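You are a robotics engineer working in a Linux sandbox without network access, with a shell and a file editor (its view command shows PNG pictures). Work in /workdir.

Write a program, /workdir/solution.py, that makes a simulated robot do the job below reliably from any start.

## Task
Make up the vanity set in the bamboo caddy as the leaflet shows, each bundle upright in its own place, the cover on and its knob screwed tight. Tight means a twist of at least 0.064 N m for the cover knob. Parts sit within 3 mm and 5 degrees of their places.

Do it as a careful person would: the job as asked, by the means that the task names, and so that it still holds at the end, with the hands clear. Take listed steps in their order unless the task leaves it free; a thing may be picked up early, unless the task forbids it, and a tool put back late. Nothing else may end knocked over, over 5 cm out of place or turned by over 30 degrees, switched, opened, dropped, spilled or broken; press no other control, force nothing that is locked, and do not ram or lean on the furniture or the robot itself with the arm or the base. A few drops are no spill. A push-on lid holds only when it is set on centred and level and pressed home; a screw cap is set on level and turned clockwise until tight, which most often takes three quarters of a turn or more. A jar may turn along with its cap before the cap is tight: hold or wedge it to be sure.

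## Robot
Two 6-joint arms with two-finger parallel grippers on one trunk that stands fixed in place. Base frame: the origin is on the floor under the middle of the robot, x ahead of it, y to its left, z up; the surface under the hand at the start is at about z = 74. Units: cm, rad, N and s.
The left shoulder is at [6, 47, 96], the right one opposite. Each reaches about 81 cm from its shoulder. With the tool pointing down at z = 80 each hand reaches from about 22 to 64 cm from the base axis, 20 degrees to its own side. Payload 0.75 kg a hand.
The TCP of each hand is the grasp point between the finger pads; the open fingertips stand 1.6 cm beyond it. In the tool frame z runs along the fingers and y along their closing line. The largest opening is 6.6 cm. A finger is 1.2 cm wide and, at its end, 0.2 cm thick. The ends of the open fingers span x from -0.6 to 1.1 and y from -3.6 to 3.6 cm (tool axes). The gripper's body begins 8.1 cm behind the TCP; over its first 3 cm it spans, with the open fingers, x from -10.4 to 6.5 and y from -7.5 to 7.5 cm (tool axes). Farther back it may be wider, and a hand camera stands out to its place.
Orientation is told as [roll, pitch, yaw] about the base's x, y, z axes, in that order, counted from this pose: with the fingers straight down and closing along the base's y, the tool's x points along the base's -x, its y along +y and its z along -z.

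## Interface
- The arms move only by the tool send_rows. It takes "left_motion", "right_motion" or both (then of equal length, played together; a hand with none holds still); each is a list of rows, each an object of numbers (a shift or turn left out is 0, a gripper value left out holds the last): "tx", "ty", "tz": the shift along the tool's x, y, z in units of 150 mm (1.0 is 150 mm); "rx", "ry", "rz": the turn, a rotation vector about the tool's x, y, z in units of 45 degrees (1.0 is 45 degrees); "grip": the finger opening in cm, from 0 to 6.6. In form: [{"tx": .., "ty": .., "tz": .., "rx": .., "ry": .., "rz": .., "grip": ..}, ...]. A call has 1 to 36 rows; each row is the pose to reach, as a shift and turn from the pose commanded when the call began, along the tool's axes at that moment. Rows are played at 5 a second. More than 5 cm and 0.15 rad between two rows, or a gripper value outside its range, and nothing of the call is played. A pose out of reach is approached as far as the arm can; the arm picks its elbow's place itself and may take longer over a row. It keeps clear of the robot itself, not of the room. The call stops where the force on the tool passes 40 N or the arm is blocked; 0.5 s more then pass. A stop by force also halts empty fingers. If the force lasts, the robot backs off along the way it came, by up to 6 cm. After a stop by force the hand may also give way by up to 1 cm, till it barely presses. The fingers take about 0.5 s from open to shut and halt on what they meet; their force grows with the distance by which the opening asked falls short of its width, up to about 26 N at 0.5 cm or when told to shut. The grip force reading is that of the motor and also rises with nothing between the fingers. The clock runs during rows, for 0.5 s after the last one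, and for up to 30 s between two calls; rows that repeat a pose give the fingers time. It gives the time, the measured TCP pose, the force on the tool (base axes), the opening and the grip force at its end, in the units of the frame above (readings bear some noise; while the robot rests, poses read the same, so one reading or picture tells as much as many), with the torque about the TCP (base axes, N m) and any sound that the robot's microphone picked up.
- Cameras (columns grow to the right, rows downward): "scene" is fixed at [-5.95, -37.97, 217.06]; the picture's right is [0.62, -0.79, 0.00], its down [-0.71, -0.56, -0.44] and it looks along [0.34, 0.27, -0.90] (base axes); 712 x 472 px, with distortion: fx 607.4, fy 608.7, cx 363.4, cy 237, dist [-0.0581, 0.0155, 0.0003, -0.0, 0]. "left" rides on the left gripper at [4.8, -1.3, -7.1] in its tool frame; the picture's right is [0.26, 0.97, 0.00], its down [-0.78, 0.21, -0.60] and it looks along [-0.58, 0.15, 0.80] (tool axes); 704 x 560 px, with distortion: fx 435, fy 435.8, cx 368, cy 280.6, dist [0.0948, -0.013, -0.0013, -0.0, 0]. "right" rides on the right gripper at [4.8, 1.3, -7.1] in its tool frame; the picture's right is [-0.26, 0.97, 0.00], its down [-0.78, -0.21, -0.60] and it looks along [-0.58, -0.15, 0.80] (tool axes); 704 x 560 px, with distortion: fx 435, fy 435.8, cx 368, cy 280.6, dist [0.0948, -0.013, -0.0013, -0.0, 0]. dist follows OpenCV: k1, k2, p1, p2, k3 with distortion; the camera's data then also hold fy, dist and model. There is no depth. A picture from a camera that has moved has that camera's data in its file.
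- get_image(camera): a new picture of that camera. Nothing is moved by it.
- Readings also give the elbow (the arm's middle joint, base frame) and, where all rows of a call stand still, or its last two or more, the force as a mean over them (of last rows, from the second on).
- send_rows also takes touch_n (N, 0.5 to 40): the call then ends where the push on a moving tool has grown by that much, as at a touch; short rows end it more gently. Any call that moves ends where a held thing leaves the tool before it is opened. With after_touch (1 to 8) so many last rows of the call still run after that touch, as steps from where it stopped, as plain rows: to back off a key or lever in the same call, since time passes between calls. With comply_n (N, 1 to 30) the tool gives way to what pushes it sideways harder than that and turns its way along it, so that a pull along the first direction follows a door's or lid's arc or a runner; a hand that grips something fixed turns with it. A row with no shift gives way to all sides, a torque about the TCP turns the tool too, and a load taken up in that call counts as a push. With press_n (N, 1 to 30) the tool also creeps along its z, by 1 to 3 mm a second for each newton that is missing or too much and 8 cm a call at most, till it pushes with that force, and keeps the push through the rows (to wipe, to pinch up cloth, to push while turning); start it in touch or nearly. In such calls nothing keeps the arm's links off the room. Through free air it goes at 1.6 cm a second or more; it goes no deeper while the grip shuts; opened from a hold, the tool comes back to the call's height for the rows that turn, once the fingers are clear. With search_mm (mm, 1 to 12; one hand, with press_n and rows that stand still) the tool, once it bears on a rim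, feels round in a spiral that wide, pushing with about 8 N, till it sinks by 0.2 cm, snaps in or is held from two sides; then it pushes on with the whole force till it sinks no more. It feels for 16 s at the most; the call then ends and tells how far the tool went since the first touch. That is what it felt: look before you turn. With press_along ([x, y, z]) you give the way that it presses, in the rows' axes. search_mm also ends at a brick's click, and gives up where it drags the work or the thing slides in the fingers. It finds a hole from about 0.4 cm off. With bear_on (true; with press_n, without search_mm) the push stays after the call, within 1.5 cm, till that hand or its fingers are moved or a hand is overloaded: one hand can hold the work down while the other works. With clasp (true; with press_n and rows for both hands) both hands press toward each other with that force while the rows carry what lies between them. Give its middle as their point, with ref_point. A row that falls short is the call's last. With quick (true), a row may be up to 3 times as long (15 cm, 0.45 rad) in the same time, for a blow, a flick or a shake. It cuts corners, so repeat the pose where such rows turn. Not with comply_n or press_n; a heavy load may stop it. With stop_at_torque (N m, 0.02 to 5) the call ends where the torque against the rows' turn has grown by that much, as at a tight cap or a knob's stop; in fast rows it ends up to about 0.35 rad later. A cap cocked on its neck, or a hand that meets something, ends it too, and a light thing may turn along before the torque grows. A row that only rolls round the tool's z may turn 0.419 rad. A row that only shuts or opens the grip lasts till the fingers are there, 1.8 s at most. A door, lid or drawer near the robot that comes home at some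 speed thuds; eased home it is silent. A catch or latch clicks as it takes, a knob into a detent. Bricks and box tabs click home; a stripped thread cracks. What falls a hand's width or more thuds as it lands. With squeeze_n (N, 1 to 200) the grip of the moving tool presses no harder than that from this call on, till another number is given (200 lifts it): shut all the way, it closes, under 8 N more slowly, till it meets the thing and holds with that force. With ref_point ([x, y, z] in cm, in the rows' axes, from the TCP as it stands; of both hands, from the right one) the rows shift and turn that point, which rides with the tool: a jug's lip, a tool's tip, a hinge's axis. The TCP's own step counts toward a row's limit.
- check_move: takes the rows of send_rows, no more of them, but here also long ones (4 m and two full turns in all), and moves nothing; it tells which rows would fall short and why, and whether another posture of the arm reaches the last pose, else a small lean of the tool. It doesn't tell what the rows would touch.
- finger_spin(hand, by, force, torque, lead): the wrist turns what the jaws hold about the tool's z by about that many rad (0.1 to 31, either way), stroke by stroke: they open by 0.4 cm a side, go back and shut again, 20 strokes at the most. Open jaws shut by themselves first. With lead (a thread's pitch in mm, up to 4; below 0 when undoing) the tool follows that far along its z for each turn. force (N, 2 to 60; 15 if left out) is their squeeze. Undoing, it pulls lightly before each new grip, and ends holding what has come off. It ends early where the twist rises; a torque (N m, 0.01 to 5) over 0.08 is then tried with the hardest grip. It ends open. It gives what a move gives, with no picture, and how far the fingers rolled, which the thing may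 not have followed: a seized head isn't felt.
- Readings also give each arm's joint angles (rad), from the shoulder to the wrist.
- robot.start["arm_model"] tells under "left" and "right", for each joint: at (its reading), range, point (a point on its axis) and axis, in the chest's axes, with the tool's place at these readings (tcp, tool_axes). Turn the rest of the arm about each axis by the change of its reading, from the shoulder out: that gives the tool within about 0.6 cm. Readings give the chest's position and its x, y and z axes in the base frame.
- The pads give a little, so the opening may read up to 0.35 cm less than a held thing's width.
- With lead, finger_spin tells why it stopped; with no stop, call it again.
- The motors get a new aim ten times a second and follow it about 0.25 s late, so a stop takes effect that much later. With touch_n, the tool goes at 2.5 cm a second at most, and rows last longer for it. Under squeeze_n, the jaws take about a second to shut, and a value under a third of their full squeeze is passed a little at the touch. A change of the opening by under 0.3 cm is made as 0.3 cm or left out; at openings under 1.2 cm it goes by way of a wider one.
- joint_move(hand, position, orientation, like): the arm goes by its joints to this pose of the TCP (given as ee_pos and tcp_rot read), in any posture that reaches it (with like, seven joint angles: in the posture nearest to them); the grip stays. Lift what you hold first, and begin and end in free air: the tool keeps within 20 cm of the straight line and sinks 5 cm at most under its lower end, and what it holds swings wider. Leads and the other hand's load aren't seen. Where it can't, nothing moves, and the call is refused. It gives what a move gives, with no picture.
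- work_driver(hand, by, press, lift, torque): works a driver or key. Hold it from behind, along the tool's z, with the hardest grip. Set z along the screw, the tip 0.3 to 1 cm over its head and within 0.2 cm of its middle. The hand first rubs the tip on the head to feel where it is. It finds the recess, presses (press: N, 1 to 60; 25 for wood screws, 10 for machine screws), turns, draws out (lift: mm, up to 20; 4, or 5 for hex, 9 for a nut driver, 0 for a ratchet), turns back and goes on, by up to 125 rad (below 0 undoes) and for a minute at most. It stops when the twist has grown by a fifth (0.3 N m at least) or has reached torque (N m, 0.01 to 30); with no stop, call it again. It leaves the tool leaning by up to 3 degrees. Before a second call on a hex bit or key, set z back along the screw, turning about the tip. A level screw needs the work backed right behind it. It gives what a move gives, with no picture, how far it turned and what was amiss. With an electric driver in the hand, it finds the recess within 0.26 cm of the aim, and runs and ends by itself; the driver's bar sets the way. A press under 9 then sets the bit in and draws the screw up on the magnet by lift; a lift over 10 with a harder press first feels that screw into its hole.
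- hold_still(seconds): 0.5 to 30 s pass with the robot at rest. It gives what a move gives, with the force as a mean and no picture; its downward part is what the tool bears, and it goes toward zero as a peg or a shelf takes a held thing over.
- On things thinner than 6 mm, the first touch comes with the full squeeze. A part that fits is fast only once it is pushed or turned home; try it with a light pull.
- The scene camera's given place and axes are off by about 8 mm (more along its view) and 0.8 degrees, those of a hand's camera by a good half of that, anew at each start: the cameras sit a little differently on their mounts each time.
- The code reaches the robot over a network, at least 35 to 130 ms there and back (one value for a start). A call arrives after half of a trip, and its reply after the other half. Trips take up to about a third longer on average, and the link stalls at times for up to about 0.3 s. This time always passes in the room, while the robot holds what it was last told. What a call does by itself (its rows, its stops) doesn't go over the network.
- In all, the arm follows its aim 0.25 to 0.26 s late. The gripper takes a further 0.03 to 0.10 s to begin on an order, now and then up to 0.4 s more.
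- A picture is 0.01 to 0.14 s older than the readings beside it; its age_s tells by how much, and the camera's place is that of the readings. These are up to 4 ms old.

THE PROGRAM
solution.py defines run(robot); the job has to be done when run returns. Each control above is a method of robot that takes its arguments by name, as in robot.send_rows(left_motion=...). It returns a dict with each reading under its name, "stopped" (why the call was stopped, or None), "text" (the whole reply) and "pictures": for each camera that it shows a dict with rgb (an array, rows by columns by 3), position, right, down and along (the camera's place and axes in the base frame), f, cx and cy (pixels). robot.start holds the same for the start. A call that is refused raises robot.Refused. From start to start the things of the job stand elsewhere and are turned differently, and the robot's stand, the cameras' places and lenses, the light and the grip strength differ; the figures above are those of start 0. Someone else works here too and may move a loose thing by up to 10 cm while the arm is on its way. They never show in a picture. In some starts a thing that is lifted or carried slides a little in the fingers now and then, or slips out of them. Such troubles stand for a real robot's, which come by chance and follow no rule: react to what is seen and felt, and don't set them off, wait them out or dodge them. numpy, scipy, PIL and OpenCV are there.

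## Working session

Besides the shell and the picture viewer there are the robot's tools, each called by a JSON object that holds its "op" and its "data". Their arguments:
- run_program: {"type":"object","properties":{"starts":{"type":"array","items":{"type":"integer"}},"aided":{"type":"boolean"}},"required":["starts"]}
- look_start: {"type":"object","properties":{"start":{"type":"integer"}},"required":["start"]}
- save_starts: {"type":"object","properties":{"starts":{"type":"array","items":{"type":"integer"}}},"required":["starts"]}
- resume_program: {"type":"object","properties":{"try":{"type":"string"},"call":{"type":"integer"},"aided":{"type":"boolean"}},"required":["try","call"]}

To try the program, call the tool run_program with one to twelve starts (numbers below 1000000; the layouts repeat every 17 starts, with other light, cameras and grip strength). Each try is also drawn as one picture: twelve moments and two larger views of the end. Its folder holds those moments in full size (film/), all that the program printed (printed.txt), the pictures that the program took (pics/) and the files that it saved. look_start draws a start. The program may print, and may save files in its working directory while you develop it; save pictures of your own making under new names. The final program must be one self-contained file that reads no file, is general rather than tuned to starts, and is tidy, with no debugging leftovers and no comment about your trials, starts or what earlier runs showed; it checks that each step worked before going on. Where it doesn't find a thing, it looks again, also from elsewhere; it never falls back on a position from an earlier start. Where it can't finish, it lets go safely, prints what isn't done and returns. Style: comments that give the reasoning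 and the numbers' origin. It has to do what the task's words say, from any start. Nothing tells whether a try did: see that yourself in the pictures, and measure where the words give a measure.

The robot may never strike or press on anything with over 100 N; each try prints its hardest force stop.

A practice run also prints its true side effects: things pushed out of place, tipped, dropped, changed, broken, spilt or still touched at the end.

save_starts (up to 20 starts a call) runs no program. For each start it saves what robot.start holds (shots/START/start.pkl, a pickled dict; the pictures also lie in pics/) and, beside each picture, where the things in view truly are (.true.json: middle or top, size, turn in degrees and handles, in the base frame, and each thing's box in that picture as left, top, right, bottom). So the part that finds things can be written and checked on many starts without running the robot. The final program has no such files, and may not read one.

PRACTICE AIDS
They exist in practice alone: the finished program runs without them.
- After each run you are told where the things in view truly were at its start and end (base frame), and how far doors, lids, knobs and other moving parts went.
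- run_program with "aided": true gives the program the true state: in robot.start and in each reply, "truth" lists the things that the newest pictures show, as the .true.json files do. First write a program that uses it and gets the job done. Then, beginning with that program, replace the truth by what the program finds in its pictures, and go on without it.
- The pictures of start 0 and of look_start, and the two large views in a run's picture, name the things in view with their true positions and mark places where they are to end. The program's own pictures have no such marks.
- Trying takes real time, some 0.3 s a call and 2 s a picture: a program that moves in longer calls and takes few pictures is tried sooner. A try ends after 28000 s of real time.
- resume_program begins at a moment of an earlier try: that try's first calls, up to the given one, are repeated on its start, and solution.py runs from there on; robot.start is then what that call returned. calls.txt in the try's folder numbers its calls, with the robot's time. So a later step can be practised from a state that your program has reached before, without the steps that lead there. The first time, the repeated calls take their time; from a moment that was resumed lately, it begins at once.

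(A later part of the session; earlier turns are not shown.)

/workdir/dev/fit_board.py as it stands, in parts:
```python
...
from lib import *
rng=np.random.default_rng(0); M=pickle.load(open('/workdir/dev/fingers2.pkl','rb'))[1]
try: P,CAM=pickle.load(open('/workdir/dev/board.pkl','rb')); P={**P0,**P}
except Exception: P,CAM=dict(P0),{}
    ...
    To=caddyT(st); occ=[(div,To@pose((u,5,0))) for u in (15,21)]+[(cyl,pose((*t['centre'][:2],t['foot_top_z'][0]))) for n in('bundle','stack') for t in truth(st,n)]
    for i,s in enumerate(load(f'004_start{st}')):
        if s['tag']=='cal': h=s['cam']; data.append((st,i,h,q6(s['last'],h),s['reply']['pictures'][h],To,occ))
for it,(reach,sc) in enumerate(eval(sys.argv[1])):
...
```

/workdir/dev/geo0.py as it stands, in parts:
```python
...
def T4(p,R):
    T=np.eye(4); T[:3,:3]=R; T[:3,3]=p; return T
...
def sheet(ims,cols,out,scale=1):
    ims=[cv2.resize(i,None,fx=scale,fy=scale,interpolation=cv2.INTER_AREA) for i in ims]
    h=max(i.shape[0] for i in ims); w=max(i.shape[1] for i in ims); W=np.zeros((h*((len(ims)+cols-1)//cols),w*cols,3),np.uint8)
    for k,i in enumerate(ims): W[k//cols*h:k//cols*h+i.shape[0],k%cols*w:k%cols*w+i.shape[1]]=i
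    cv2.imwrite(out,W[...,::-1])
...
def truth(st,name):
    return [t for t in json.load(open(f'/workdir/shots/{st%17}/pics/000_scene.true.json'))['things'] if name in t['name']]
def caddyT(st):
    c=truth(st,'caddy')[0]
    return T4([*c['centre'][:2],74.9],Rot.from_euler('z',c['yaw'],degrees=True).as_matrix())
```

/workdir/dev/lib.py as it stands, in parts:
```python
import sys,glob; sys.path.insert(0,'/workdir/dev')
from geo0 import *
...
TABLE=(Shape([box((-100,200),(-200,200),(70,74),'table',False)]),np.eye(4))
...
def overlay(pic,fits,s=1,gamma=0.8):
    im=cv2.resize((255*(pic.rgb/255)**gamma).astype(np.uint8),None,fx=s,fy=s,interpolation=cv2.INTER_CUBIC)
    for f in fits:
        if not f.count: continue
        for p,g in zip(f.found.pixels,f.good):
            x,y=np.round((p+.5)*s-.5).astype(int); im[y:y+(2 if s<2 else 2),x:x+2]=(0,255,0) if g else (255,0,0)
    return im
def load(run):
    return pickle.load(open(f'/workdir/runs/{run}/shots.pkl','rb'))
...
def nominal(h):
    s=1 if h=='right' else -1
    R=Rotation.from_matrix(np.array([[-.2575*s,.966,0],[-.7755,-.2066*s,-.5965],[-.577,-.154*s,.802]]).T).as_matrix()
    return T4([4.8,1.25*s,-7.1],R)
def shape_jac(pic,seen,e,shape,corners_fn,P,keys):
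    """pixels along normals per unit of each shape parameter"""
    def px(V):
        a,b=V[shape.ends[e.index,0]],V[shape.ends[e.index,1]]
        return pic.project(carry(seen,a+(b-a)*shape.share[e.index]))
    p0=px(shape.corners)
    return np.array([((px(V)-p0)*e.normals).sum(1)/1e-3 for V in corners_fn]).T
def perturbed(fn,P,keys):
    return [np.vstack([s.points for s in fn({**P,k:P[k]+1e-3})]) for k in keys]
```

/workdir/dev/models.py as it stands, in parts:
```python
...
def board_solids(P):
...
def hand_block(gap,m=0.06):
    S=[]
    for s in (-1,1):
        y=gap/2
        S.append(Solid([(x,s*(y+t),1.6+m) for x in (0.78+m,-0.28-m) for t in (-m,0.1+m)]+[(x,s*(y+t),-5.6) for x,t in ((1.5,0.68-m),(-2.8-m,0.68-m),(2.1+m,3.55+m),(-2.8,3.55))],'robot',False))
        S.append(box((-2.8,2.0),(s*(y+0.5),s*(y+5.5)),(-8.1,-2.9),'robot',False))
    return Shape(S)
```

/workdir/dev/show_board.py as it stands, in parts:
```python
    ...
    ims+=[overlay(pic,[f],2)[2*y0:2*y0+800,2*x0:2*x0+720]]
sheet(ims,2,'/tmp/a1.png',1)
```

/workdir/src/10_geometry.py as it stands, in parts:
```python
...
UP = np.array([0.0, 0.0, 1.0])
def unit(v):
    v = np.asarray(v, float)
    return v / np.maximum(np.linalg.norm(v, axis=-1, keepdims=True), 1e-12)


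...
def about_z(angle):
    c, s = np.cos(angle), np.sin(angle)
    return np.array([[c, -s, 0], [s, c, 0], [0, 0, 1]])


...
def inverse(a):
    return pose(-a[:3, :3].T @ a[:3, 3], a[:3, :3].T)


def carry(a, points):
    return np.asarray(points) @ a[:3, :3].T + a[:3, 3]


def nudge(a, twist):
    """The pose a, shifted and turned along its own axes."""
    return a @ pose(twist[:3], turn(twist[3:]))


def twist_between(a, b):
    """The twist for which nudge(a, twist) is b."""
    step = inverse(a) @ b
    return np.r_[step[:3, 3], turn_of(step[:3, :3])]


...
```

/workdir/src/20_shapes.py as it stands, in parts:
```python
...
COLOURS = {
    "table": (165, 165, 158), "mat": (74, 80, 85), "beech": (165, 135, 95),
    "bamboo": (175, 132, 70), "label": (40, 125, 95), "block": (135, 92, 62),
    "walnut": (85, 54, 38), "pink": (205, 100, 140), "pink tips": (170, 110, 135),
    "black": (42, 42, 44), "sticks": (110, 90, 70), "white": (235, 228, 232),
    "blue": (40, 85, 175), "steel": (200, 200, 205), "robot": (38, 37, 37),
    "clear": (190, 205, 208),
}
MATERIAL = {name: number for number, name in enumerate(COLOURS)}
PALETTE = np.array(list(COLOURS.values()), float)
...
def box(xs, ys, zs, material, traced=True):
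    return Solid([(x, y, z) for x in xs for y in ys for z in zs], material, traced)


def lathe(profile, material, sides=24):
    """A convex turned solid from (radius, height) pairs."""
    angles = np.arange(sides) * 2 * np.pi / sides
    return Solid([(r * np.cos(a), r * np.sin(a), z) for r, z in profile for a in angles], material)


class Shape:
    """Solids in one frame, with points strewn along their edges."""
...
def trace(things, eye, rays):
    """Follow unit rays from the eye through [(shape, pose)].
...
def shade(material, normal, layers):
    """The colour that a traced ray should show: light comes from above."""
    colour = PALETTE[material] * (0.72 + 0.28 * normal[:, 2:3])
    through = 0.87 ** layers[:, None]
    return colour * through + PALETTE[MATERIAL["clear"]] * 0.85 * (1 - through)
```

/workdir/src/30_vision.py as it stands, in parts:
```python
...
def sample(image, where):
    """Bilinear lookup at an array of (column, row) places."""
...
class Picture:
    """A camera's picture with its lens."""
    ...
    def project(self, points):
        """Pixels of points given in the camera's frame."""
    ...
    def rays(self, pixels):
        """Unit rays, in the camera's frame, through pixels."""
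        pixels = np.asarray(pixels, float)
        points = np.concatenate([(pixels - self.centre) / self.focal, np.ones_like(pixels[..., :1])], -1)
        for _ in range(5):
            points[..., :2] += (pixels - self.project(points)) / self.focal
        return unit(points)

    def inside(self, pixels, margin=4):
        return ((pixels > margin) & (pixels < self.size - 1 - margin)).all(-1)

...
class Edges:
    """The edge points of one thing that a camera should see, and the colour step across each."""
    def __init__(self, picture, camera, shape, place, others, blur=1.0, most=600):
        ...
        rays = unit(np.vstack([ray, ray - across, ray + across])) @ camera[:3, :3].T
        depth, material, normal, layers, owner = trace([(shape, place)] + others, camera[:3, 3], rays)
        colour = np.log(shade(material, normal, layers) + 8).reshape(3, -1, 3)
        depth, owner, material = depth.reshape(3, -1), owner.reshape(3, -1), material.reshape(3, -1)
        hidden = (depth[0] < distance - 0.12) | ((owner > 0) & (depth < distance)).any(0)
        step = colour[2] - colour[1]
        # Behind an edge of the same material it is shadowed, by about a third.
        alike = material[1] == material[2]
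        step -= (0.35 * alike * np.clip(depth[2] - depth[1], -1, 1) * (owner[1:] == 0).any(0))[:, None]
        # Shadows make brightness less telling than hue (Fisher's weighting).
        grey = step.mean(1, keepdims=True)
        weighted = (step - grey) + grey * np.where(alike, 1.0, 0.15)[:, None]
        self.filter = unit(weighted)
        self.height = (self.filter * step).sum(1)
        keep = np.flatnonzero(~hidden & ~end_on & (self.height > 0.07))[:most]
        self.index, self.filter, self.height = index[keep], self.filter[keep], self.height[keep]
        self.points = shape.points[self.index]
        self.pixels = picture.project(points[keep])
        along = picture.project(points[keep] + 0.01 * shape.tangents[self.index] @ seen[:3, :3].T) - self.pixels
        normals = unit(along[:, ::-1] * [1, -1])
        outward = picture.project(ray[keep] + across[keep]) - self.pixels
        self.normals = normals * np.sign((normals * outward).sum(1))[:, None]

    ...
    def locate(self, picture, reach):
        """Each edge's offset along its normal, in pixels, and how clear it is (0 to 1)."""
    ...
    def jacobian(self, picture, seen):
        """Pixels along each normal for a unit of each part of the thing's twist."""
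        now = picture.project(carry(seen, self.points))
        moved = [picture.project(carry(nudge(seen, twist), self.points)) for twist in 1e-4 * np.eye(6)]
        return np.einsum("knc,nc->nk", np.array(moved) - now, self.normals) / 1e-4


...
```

```bash
cd /workdir
cat > /tmp/an.py <<'EOF'
import sys; sys.path.insert(0,'/workdir/dev')
from lib import *
P,CAM=pickle.load(open('/workdir/dev/board.pkl','rb')); M=pickle.load(open('/workdir/dev/fingers2.pkl','rb'))[1]
SS={st:load(f'004_start{st}') for st in (3,4,7)}
def crops(name,half,n,size,key):
    L=[]
    for (st,i),cam in CAM.items():
        s=SS[st][i]; h=s['cam']; c=np.array(truth(st,name)[0]['centre']); pic=Picture(s['reply']['pictures'][h])
        x=carry(inverse(cam),c)
        if x[2]<3: continue
        u=pic.project(x); r=half/x[2]*435
        if not pic.inside(u,r*.7): continue
        pts=c+np.array([[0,0,0],[1,0,1],[-1,0,1],[0,1,-1],[0,-1,-1]])*half*.4
        if (trace([(hand_block(6.6),cam@inverse(nominal(h))@M[st,h])],cam[:3,3],unit(pts-cam[:3,3]))[0]<100).any(): continue
        el=np.degrees(np.arcsin(unit(cam[:3,3]-c)[2])); d=np.linalg.norm(x)
        # re-project to a virtual upright camera aimed at the thing
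        z=unit(c-cam[:3,3]); xx=unit(np.cross(z,UP)); yy=np.cross(z,xx); g=np.linspace(-half,half,size)
        W=c+g[None,:,None]*xx+g[:,None,None]*yy
        im=cv2.remap(pic.rgb,pic.project(carry(inverse(cam),W)).astype(np.float32),None,cv2.INTER_CUBIC)
        im=(255*(im.clip(0,255)/255)**.7).astype(np.uint8); cv2.putText(im,f'{st},{i} el{el:.0f} d{d:.0f}',(2,12),0,.45,(255,255,0))
        L.append((key(el,d),im))
    return [x[1] for x in sorted(L,key=lambda x:x[0])[:n]]
k=lambda el,d: el+2*d
sheet(crops('knob',2.2,2,380,k)+crops('pink',5,2,380,k)+crops('black',5,2,380,k)+crops('blue',5,2,380,k),4,'/tmp/a1.png')
sheet(crops('cover',9.5,4,600,lambda el,d:d),2,'/tmp/a2.png')
EOF
sed -i "s/crops('cover'/crops('clear'/" /tmp/an.py; python3 /tmp/an.py
```

```text
(no output)
```

View /tmp/a1.png

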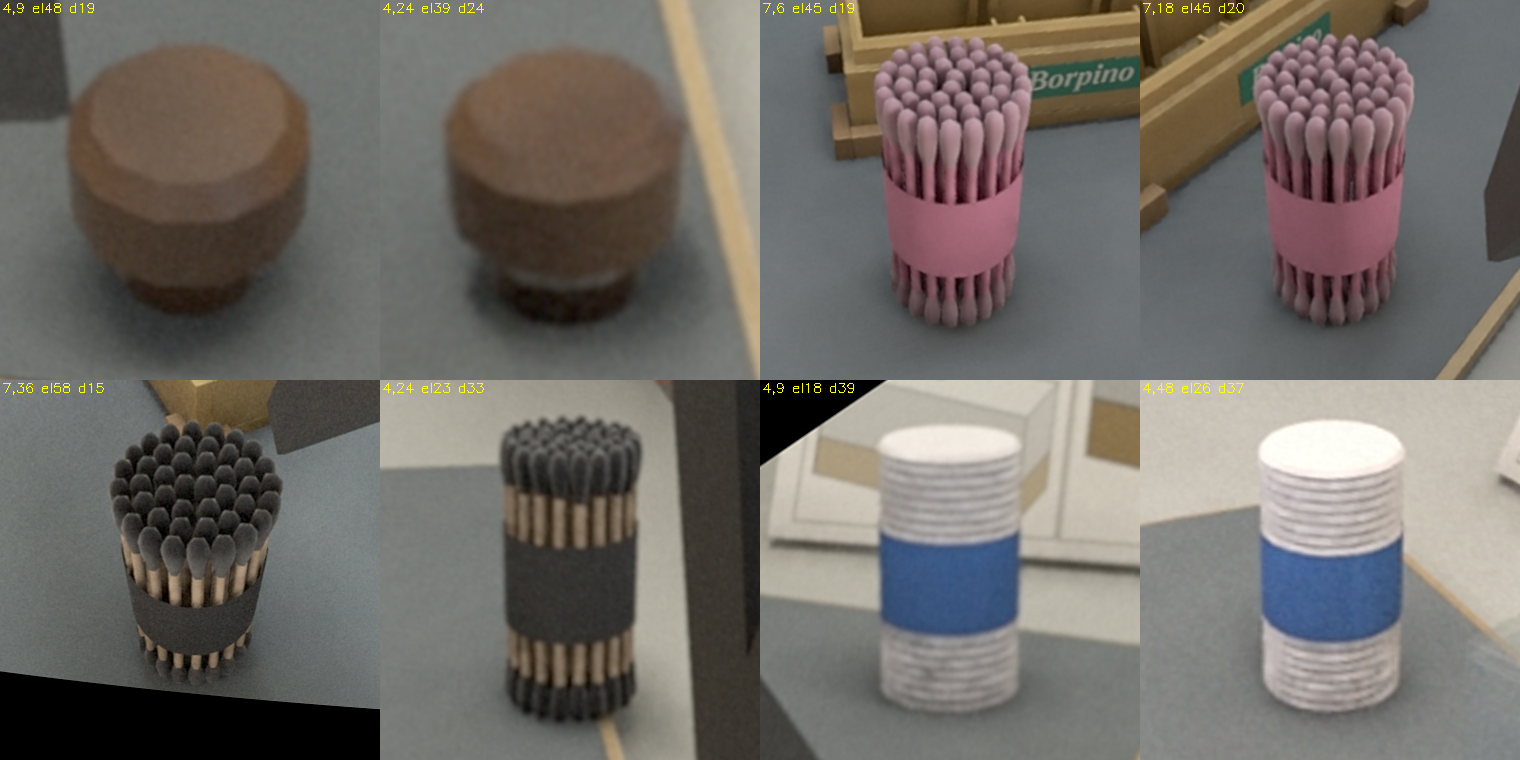

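View /tmp/a2.png

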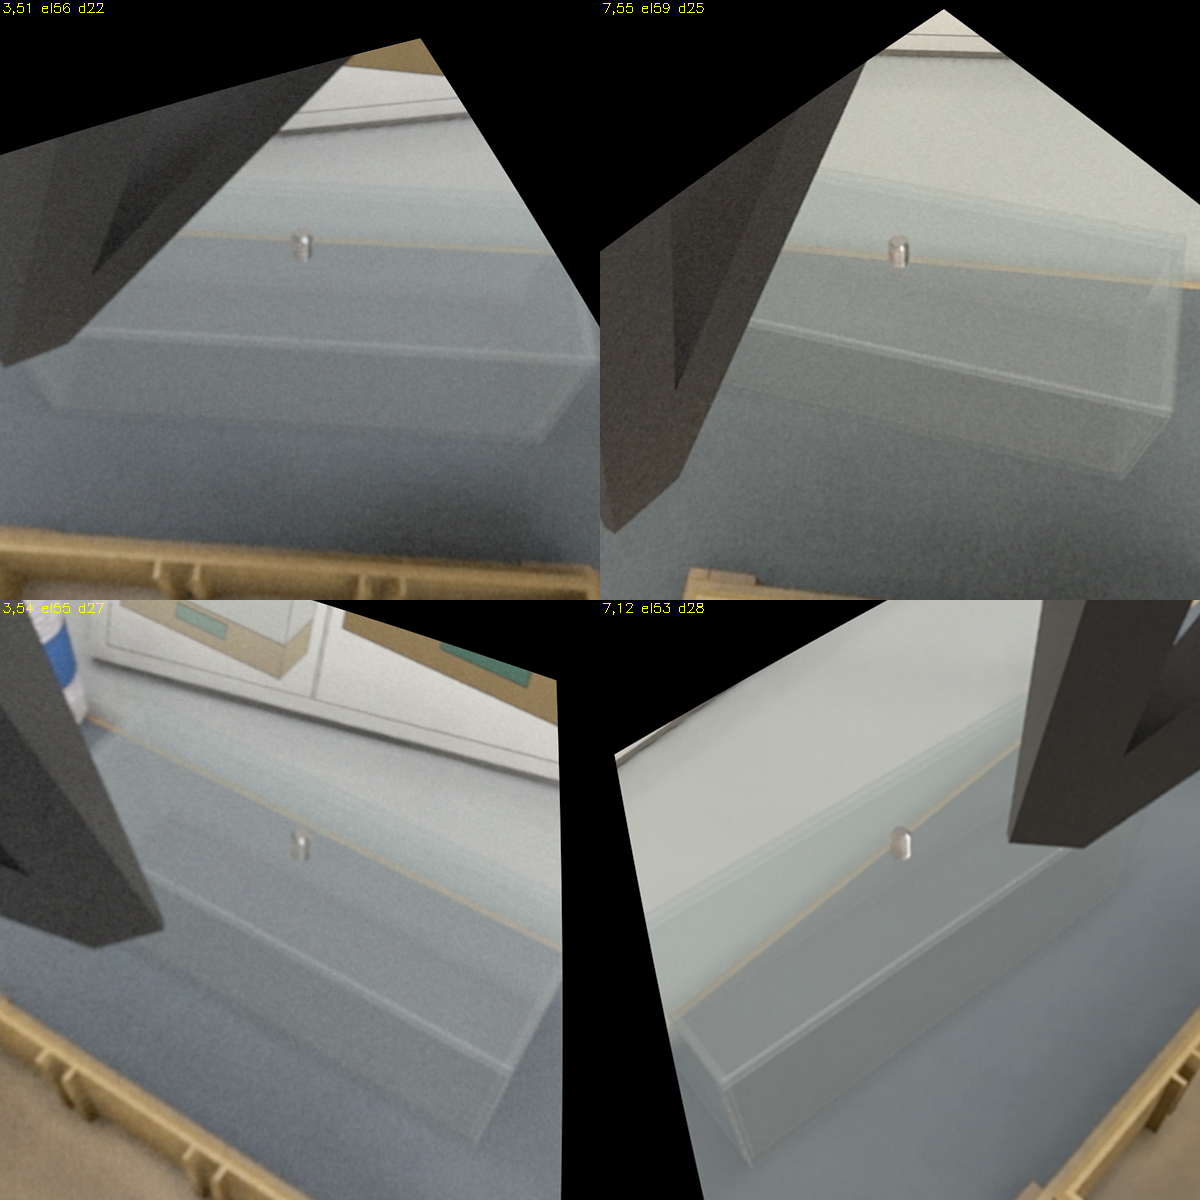

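```bash
cd /workdir && cat >> dev/models.py <<'EOF'
def m_knob(P):
    g=type('g',(),P)
    return [lathe([(g.r0,0),(g.r0,g.z0)],'walnut',16),lathe([(g.r1,g.z0),(g.r1,g.z1)],'walnut',16),lathe([(g.r1,g.z1),(g.r2,g.z2),(g.r2,g.z3),(g.r3,g.z4)],'walnut',24)]
def m_swab(tips,sticks,band):
    def f(P):
        g=type('g',(),P); S=[lathe([(g.rb,-g.zb),(g.rb,g.zb)],band)]
        for a in (-1,1):
            S+=[lathe([(g.rs,a*g.zb),(g.rs,a*g.zs)],sticks),lathe([(g.rh,a*g.zs),(g.rh,a*g.zh),(g.re,a*g.ze)],tips)]
        return S
    return f
def m_pads(P):
    g=type('g',(),P)
    return [lathe([(g.rb,-g.zb),(g.rb,g.zb)],'blue')]+[lathe([(g.r,a*g.zb),(g.r,a*g.ze)],'white') for a in (-1,1)]
def m_cover(P):
    g=type('g',(),P); S=[box((-g.x,g.x),(-g.y,g.y),(g.h-g.tt,g.h),'clear')]
    for a in (-1,1):
        S+=[box((-g.x,g.x),(a*(g.y-g.t),a*g.y),(0,g.h-g.tt),'clear'),box((a*(g.x-g.t),a*g.x),(-g.y+g.t,g.y-g.t),(0,g.h-g.tt),'clear')]
    return S+[lathe([(g.r,g.h),(g.r,g.hs)],'steel',12)]
def m_div(P):
    g=type('g',(),P); return [box((-g.t,g.t),(-g.w,g.w),(0,g.h),'walnut')]
SW=dict(rb=1.85,zb=1.3,rs=1.75,zs=2.5,rh=1.82,zh=3.35,re=1.6,ze=3.7)
MODELS={'knob':(m_knob,dict(r0=.85,z0=.3,r1=.6,z1=.8,r2=1.38,z2=1.4,z3=2.25,r3=1.05,z4=2.6),0),
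 'pink':(m_swab('pink tips','pink sticks','pink'),SW,3.75),'black':(m_swab('black','sticks','black'),SW,3.75),
 'blue':(m_pads,dict(rb=1.85,zb=1.3,r=1.8,ze=3.45),3.45),
 'clear':(m_cover,dict(x=8.1,y=2.9,h=6.0,tt=.3,t=.3,r=.28,hs=6.8),0),'divider':(m_div,dict(t=.2,w=2.15,h=6.6),0.3)}
EOF
python3 - <<'EOF'
s=open('/workdir/src/20_shapes.py').read()
s=s.replace('''"pink tips": (170, 110, 135),''','''"pink tips": (170, 110, 135),
    "pink sticks": (140, 65, 95),''')
s=s.replace('"clear": (190, 205, 208)','"clear": (130, 141, 141)').replace("through = 0.87 ** layers","through = 0.72 ** layers").replace('''PALETTE[MATERIAL["clear"]] * 0.85 * (1''','''PALETTE[MATERIAL["clear"]] * (1''')
s=s.replace('''    colour = PALETTE[material] * (0.72 + 0.28 * normal[:, 2:3])
''','''    light = np.where(material == MATERIAL["robot"], 1.0, 0.72 + 0.28 * normal[:, 2])
    colour = PALETTE[material] * light[:, None]
''')
open('/workdir/src/20_shapes.py','w').write(s)
s=open('/workdir/src/30_vision.py').read()
s=s.replace('''        step -= (0.35 * alike * np.clip(depth[2] - depth[1], -1, 1) * (owner[1:] == 0).any(0))[:, None]
''','''        hits = (rays * depth.reshape(-1, 1)).reshape(3, -1, 3)
        apart = np.abs(((hits[2] - hits[1]) * normal.reshape(3, -1, 3)[1:]).sum(-1)).max(0) > 0.2
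        shadowed = alike & apart & (owner[1:] == 0).any(0) & (material[1] != MATERIAL["robot"])
        step -= (0.35 * shadowed * np.clip(depth[2] - depth[1], -1, 1))[:, None]
''').replace("(self.height > 0.07)","(self.height > 0.04)")
open('/workdir/src/30_vision.py','w').write(s)
EOF
cat > dev/fit_things.py <<'EOF'
import sys; sys.path.insert(0,'/workdir/dev')
from lib import *
P,CAM=pickle.load(open('/workdir/dev/board.pkl','rb')); M=pickle.load(open('/workdir/dev/fingers2.pkl','rb'))[1]
SS={st:load(f'004_start{st}') for st in (3,4,7)}; B=Shape(board_solids(P)); HB=hand_block(6.6); rng=np.random.default_rng(0)
def place(st,name):
    t=truth(st,name)[0]; return T4([*t['centre'][:2],74.9+MODELS[name][2]],about_z(np.radians(t['yaw'])))
ims=[]
for name in sys.argv[1:]:
    fn,Q,_=MODELS[name]; Q=dict(Q); keys=[k for k in Q if k not in ('r1',)]; T={st:place(st,name) for st in SS}; Q0=dict(Q)
    occ={st:[TABLE,(B,caddyT(st))]+[(Shape(MODELS[n][0](MODELS[n][1])),place(st,n)) for n in MODELS if n!=name] for st in SS}
    views=[]
    for (st,i),cam in CAM.items():
        x=carry(inverse(cam),T[st][:3,3]); s=SS[st][i]
        if x[2]>3 and np.linalg.norm(x)<38 and abs(x[0]/x[2])<.8 and abs(x[1]/x[2])<.65: views.append((np.linalg.norm(x),st,i,cam,s['cam']))
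    views=sorted(views,key=lambda v:v[0])[:45]
    for it,(reach,sc) in enumerate([(7,4),(5,2),(4,1.5),(3,1),(3,1),(3,1)]):
        sh=Shape(fn(Q),.12); V=perturbed(fn,Q,keys); n=len(keys)+18; H=np.zeros((n,n)); b=np.zeros(n); sup=[]; out=[]; cols={}
        for j,k in enumerate(keys): H[j,j]=100; b[j]=100*(Q0[k]-Q[k])
        for j in range(3): k=len(keys)+6*j; H[k:k+6,k:k+6]+=np.diag([1,1,1e7,1e9,1e9,1e2 if name in('clear','divider') else 1e9])
        for _,st,i,cam,h in views:
            pic=Picture(SS[st][i]['reply']['pictures'][h]); oth=occ[st]+[(HB,cam@inverse(nominal(h))@M[st,h])]
            e=Edges(pic,cam,sh,T[st],oth,most=1000)
            if len(e)<15: continue
            seen=inverse(cam)@T[st]; off,cl=e.locate(pic,reach); w=cl**2/(1+(off/sc)**2)**2
            J=np.zeros((len(e),n)); J[:,:len(keys)]=shape_jac(pic,seen,e,sh,V,Q,keys); k=len(keys)+6*list(SS).index(st); J[:,k:k+6]=e.jacobian(pic,seen)
            H+=J.T@(w[:,None]*J); b+=J.T@(w*off); good=(abs(off)<1.2)&(cl>.4); sup.append(good.mean())
            if it==5:
                if len(e)>100 and len(out)<2:
                    c=e.pixels.mean(0); r=int(np.abs(e.pixels-c).max()+8); s=380/(2*r)
                    im=overlay(pic,[type('f',(),dict(count=1,found=e,good=good))],s); x0,y0=np.maximum((c-r)*s,0).astype(int); out.append(im[y0:y0+380,x0:x0+380])
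                px=rng.uniform([5,5],pic.size-5,(6000,2)); d,m,nn,l,o=trace([(sh,T[st])]+oth,cam[:3,3],pic.rays(px)@cam[:3,:3].T); c=sample(pic.smooth,px)
                ref=np.median(c[(m==MATERIAL['mat'])&(l==0)],0)
                for mm,ll,cc,nz in zip(m,l,c/ref*PALETTE[MATERIAL['mat']],nn[:,2]): cols.setdefault((list(COLOURS)[mm],int(ll),'up' if nz>.7 else 'side'),[]).append(cc)
        d=np.linalg.solve(H,b)
        for k,x in zip(keys,d): Q[k]+=x
        for j,st in enumerate(SS): T[st]=nudge(T[st],d[len(keys)+6*j:][:6])
    print(name,len(sup),np.percentile(sup,[5,25,50,75]).round(2),{k:round(float(v),2) for k,v in Q.items()},[twist_between(place(st,name),T[st])[[0,1,5]].round(2).tolist() for st in SS]); ims+=out
    if name in('clear','pink'): print({k:np.median(v,0).round().astype(int).tolist() for k,v in sorted(cols.items()) if len(v)>40})
sheet(ims,4,'/tmp/a1.png')
EOF
export OMP_NUM_THREADS=1 OPENBLAS_NUM_THREADS=1; time python3 dev/fit_things.py knob pink black blue clear divider
```

```text
knob 40 [0.64 0.71 0.77 0.85] {'r0': 0.9, 'z0': 0.54, 'r1': 0.6, 'z1': 0.8, 'r2': 1.38, 'z2': 1.14, 'z3': 2.24, 'r3': 1.09, 'z4': 2.55} [[0.08, 0.09, -0.0], [-0.05, 0.04, -0.0], [0.0, 0.0, 0.0]]
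pink 44 [0.46 0.54 0.6  0.64] {'rb': 1.79, 'zb': 1.34, 'rs': 1.78, 'zs': 2.52, 'rh': 1.79, 'zh': 3.4, 're': 1.68, 'ze': 3.69} [[0.03, -0.05, 0.0], [0.0, 0.0, 0.0], [0.03, -0.1, -0.0]]
{('bamboo', 0, 'side'): [80, 60, 32], ('bamboo', 0, 'up'): [109, 91, 64], ('beech', 0, 'side'): [69, 58, 43], ('beech', 0, 'up'): [134, 117, 90], ('beech', 2, 'up'): [127, 128, 119], ('black', 0, 'side'): [25, 24, 24], ('black', 0, 'up'): [39, 38, 39], ('block', 0, 'side'): [56, 42, 28], ('block', 0, 'up'): [98, 77, 56], ('blue', 0, 'side'): [35, 58, 101], ('label', 0, 'side'): [44, 63, 50], ('mat', 0, 'side'): [74, 73, 68], ('mat', 0, 'up'): [74, 80, 85], ('mat', 1, 'up'): [87, 92, 95], ('mat', 2, 'up'): [100, 107, 108], ('mat', 3, 'up'): [111, 118, 120], ('pink', 0, 'side'): [115, 64, 78], ('pink sticks', 0, 'side'): [70, 39, 47], ('pink tips', 0, 'side'): [92, 67, 72], ('pink tips', 0, 'up'): [91, 67, 75], ('robot', 0, 'side'): [34, 32, 31], ('steel', 0, 'side'): [130, 130, 128], ('sticks', 0, 'side'): [62, 52, 41], ('table', 0, 'up'): [141, 142, 139], ('table', 1, 'up'): [159, 160, 157], ('table', 2, 'up'): [137, 144, 143], ('table', 3, 'up'): [137, 144, 143], ('walnut', 0, 'side'): [48, 34, 23], ('walnut', 0, 'up'): [77, 59, 48], ('white', 0, 'side'): [135, 131, 131], ('white', 0, 'up'): [229, 233, 243]}
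black 35 [0.29 0.42 0.48 0.56] {'rb': 1.79, 'zb': 1.34, 'rs': 1.75, 'zs': 2.46, 'rh': 1.78, 'zh': 3.41, 're': 1.6, 'ze': 3.66} [[-0.01, 0.02, -0.0], [-0.0, 0.02, -0.0], [-0.11, -0.06, -0.0]]
blue 24 [0.76 0.84 0.89 0.92] {'rb': 1.87, 'zb': 1.23, 'r': 1.86, 'ze': 3.31} [[0.02, -0.06, 0.0], [-0.02, -0.08, 0.0], [0.09, -0.02, -0.0]]
clear 45 [0.27 0.53 0.64 0.73] {'x': 8.11, 'y': 2.91, 'h': 5.74, 'tt': 0.02, 't': 0.24, 'r': 0.29, 'hs': 6.83} [[0.04, -0.01, -0.0], [-0.06, -0.03, -0.02], [-0.02, -0.06, 0.01]]
{('bamboo', 0, 'side'): [80, 60, 34], ('bamboo', 0, 'up'): [103, 85, 62], ('beech', 0, 'up'): [142, 123, 95], ('beech', 1, 'up'): [118, 111, 98], ('beech', 2, 'up'): [131, 132, 122], ('black', 0, 'side'): [30, 30, 30], ('black', 0, 'up'): [31, 30, 29], ('block', 0, 'side'): [56, 42, 29], ('block', 0, 'up'): [98, 77, 59], ('blue', 0, 'side'): [38, 63, 110], ('label', 0, 'side'): [59, 76, 62], ('mat', 0, 'up'): [74, 80, 85], ('mat', 1, 'up'): [89, 95, 99], ('mat', 2, 'up'): [108, 115, 117], ('mat', 3, 'up'): [114, 121, 124], ('pink', 0, 'side'): [107, 59, 72], ('pink', 0, 'up'): [99, 56, 67], ('pink sticks', 0, 'side'): [67, 37, 46], ('pink tips', 0, 'side'): [79, 58, 65], ('pink tips', 0, 'up'): [85, 62, 69], ('robot', 0, 'side'): [33, 32, 31], ('steel', 0, 'side'): [118, 117, 114], ('steel', 0, 'up'): [131, 132, 131], ('sticks', 0, 'side'): [61, 52, 43], ('table', 0, 'up'): [145, 147, 145], ('table', 1, 'up'): [123, 130, 130], ('table', 2, 'up'): [139, 148, 148], ('table', 3, 'up'): [136, 145, 146], ('walnut', 0, 'side'): [49, 34, 24], ('walnut', 0, 'up'): [66, 52, 44], ('white', 0, 'side'): [131, 128, 132], ('white', 0, 'up'): [236, 235, 247], ('white', 2, 'side'): [139, 144, 143]}
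divider 36 [0.12 0.42 0.78 0.93] {'t': 0.17, 'w': 2.12, 'h': 6.55} [[0.04, -0.01, 0.0], [-0.06, 0.04, 0.01], [0.05, 0.13, 0.0]]
real	0m38.216s
user	0m37.275s
sys	0m0.794s
```

View /tmp/a1.png

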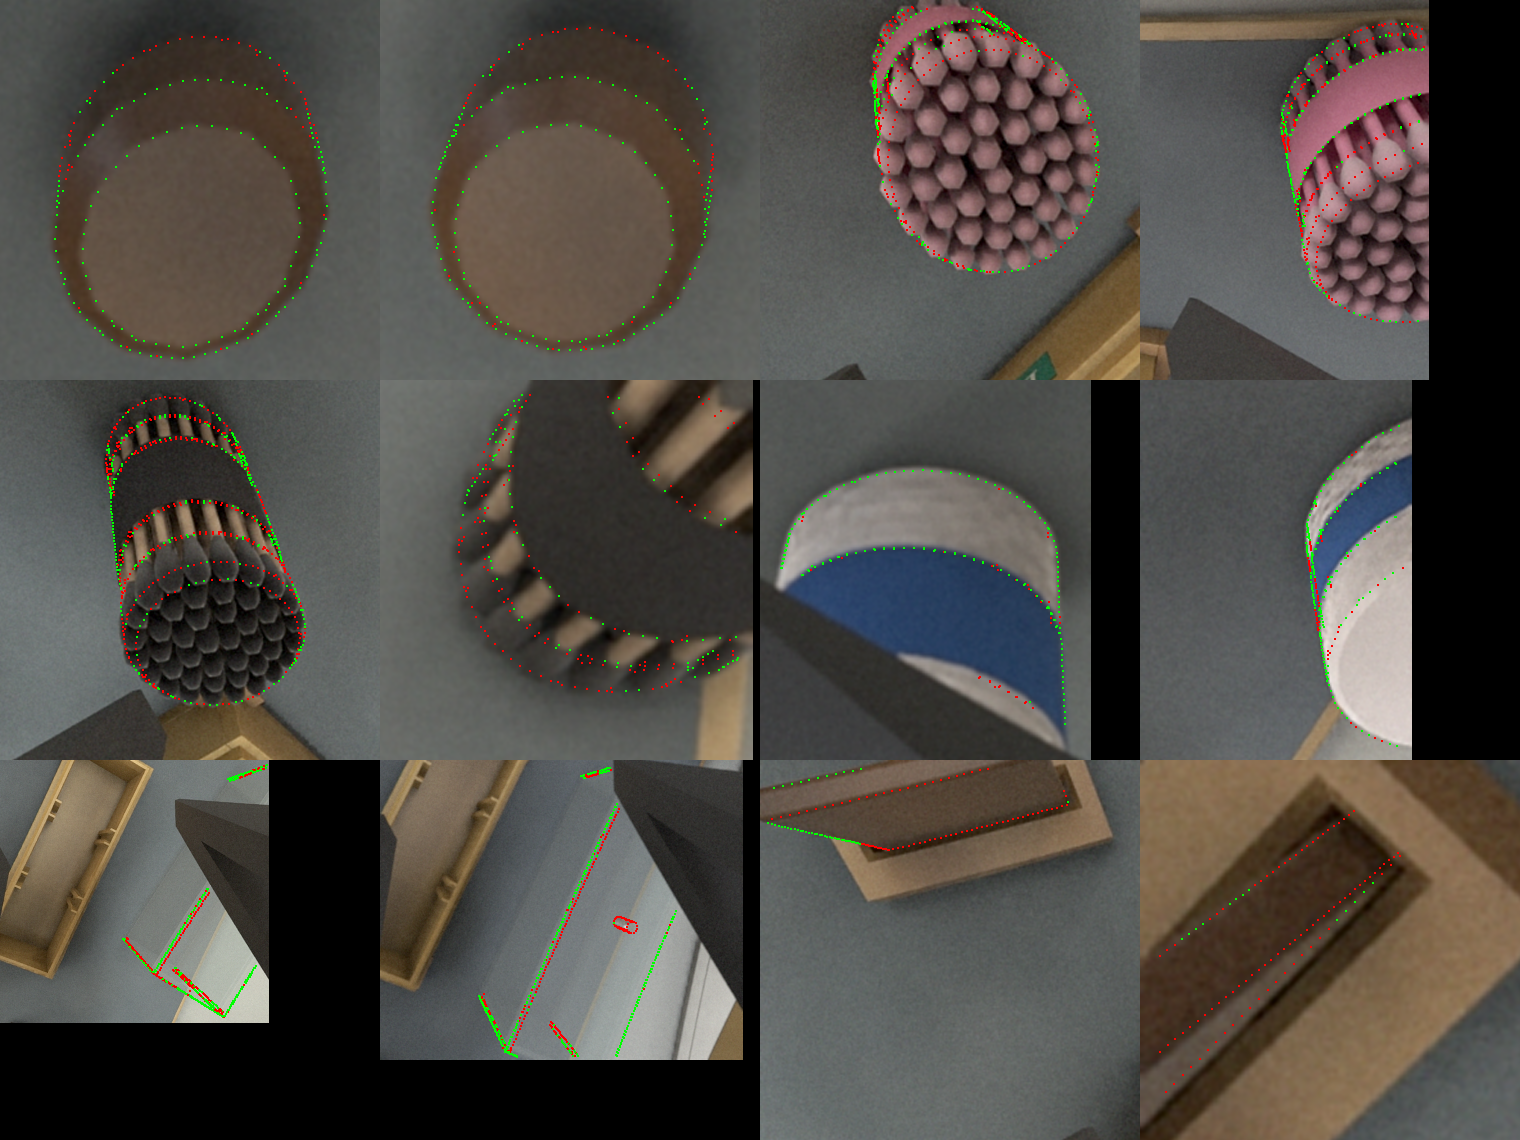

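```bash
cd /workdir; ls -la . src dev runs | head -120
```

```text
.:
total 44
drwxr-xr-x  8 agent agent 4096 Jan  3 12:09 .
drwxr-xr-x 22 root  root  4096 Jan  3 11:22 ..
drwxr-xr-x  2 agent agent 4096 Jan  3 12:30 dev
drwxr-xr-x  2 agent agent 4096 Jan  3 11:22 pics
drwxr-xr-x  7 agent agent 4096 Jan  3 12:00 runs
drwxr-xr-x 19 agent agent 4096 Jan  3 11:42 shots
-rw-r--r--  1 agent agent 5437 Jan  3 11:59 solution.py
drwxr-xr-x  2 agent agent 4096 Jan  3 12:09 src
drwxr-xr-x  3 agent agent 4096 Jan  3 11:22 start0

dev:
total 148
drwxr-xr-x 2 agent agent  4096 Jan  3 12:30 .
drwxr-xr-x 8 agent agent  4096 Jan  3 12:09 ..
-rw-r--r-- 1 agent agent 46041 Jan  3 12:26 armdata.pkl
-rw-r--r-- 1 agent agent  4325 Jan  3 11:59 b.py
-rw-r--r-- 1 agent agent  1529 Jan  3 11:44 base0.py
-rw-r--r-- 1 agent agent 25056 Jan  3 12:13 board.pkl
-rw-r--r-- 1 agent agent  1370 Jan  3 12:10 fingers.pkl
-rw-r--r-- 1 agent agent  1453 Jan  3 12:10 fingers2.pkl
-rw-r--r-- 1 agent agent  1902 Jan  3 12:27 fit_arm.py
-rw-r--r-- 1 agent agent  2387 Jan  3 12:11 fit_board.py
-rw-r--r-- 1 agent agent  2195 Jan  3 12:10 fit_fingers.py
-rw-r--r-- 1 agent agent  3196 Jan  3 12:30 fit_things.py
-rw-r--r-- 1 agent agent  1713 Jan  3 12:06 geo0.py
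-rw-r--r-- 1 agent agent  1066 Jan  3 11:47 kin0.py
-rw-r--r-- 1 agent agent  1886 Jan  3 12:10 lib.py
-rw-r--r-- 1 agent agent  4386 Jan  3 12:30 models.py
-rw-r--r-- 1 agent agent   675 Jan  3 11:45 mont.py
-rw-r--r-- 1 agent agent   785 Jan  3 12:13 show_board.py

runs:
total 28
drwxr-xr-x 7 agent agent 4096 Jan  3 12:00 .
drwxr-xr-x 8 agent agent 4096 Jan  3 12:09 ..
drwxr-xr-x 4 agent agent 4096 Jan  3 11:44 002_start2
drwxr-xr-x 4 agent agent 4096 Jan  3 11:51 003_start2
drwxr-xr-x 4 agent agent 4096 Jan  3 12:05 004_start3
drwxr-xr-x 4 agent agent 4096 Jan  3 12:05 004_start4
drwxr-xr-x 4 agent agent 4096 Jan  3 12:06 004_start7

src:
total 32
drwxr-xr-x 2 agent agent  4096 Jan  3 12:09 .
drwxr-xr-x 8 agent agent  4096 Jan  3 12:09 ..
-rw-r--r-- 1 agent agent  1840 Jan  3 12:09 10_geometry.py
-rw-r--r-- 1 agent agent  5715 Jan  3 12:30 20_shapes.py
-rw-r--r-- 1 agent agent 12212 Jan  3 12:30 30_vision.py
```

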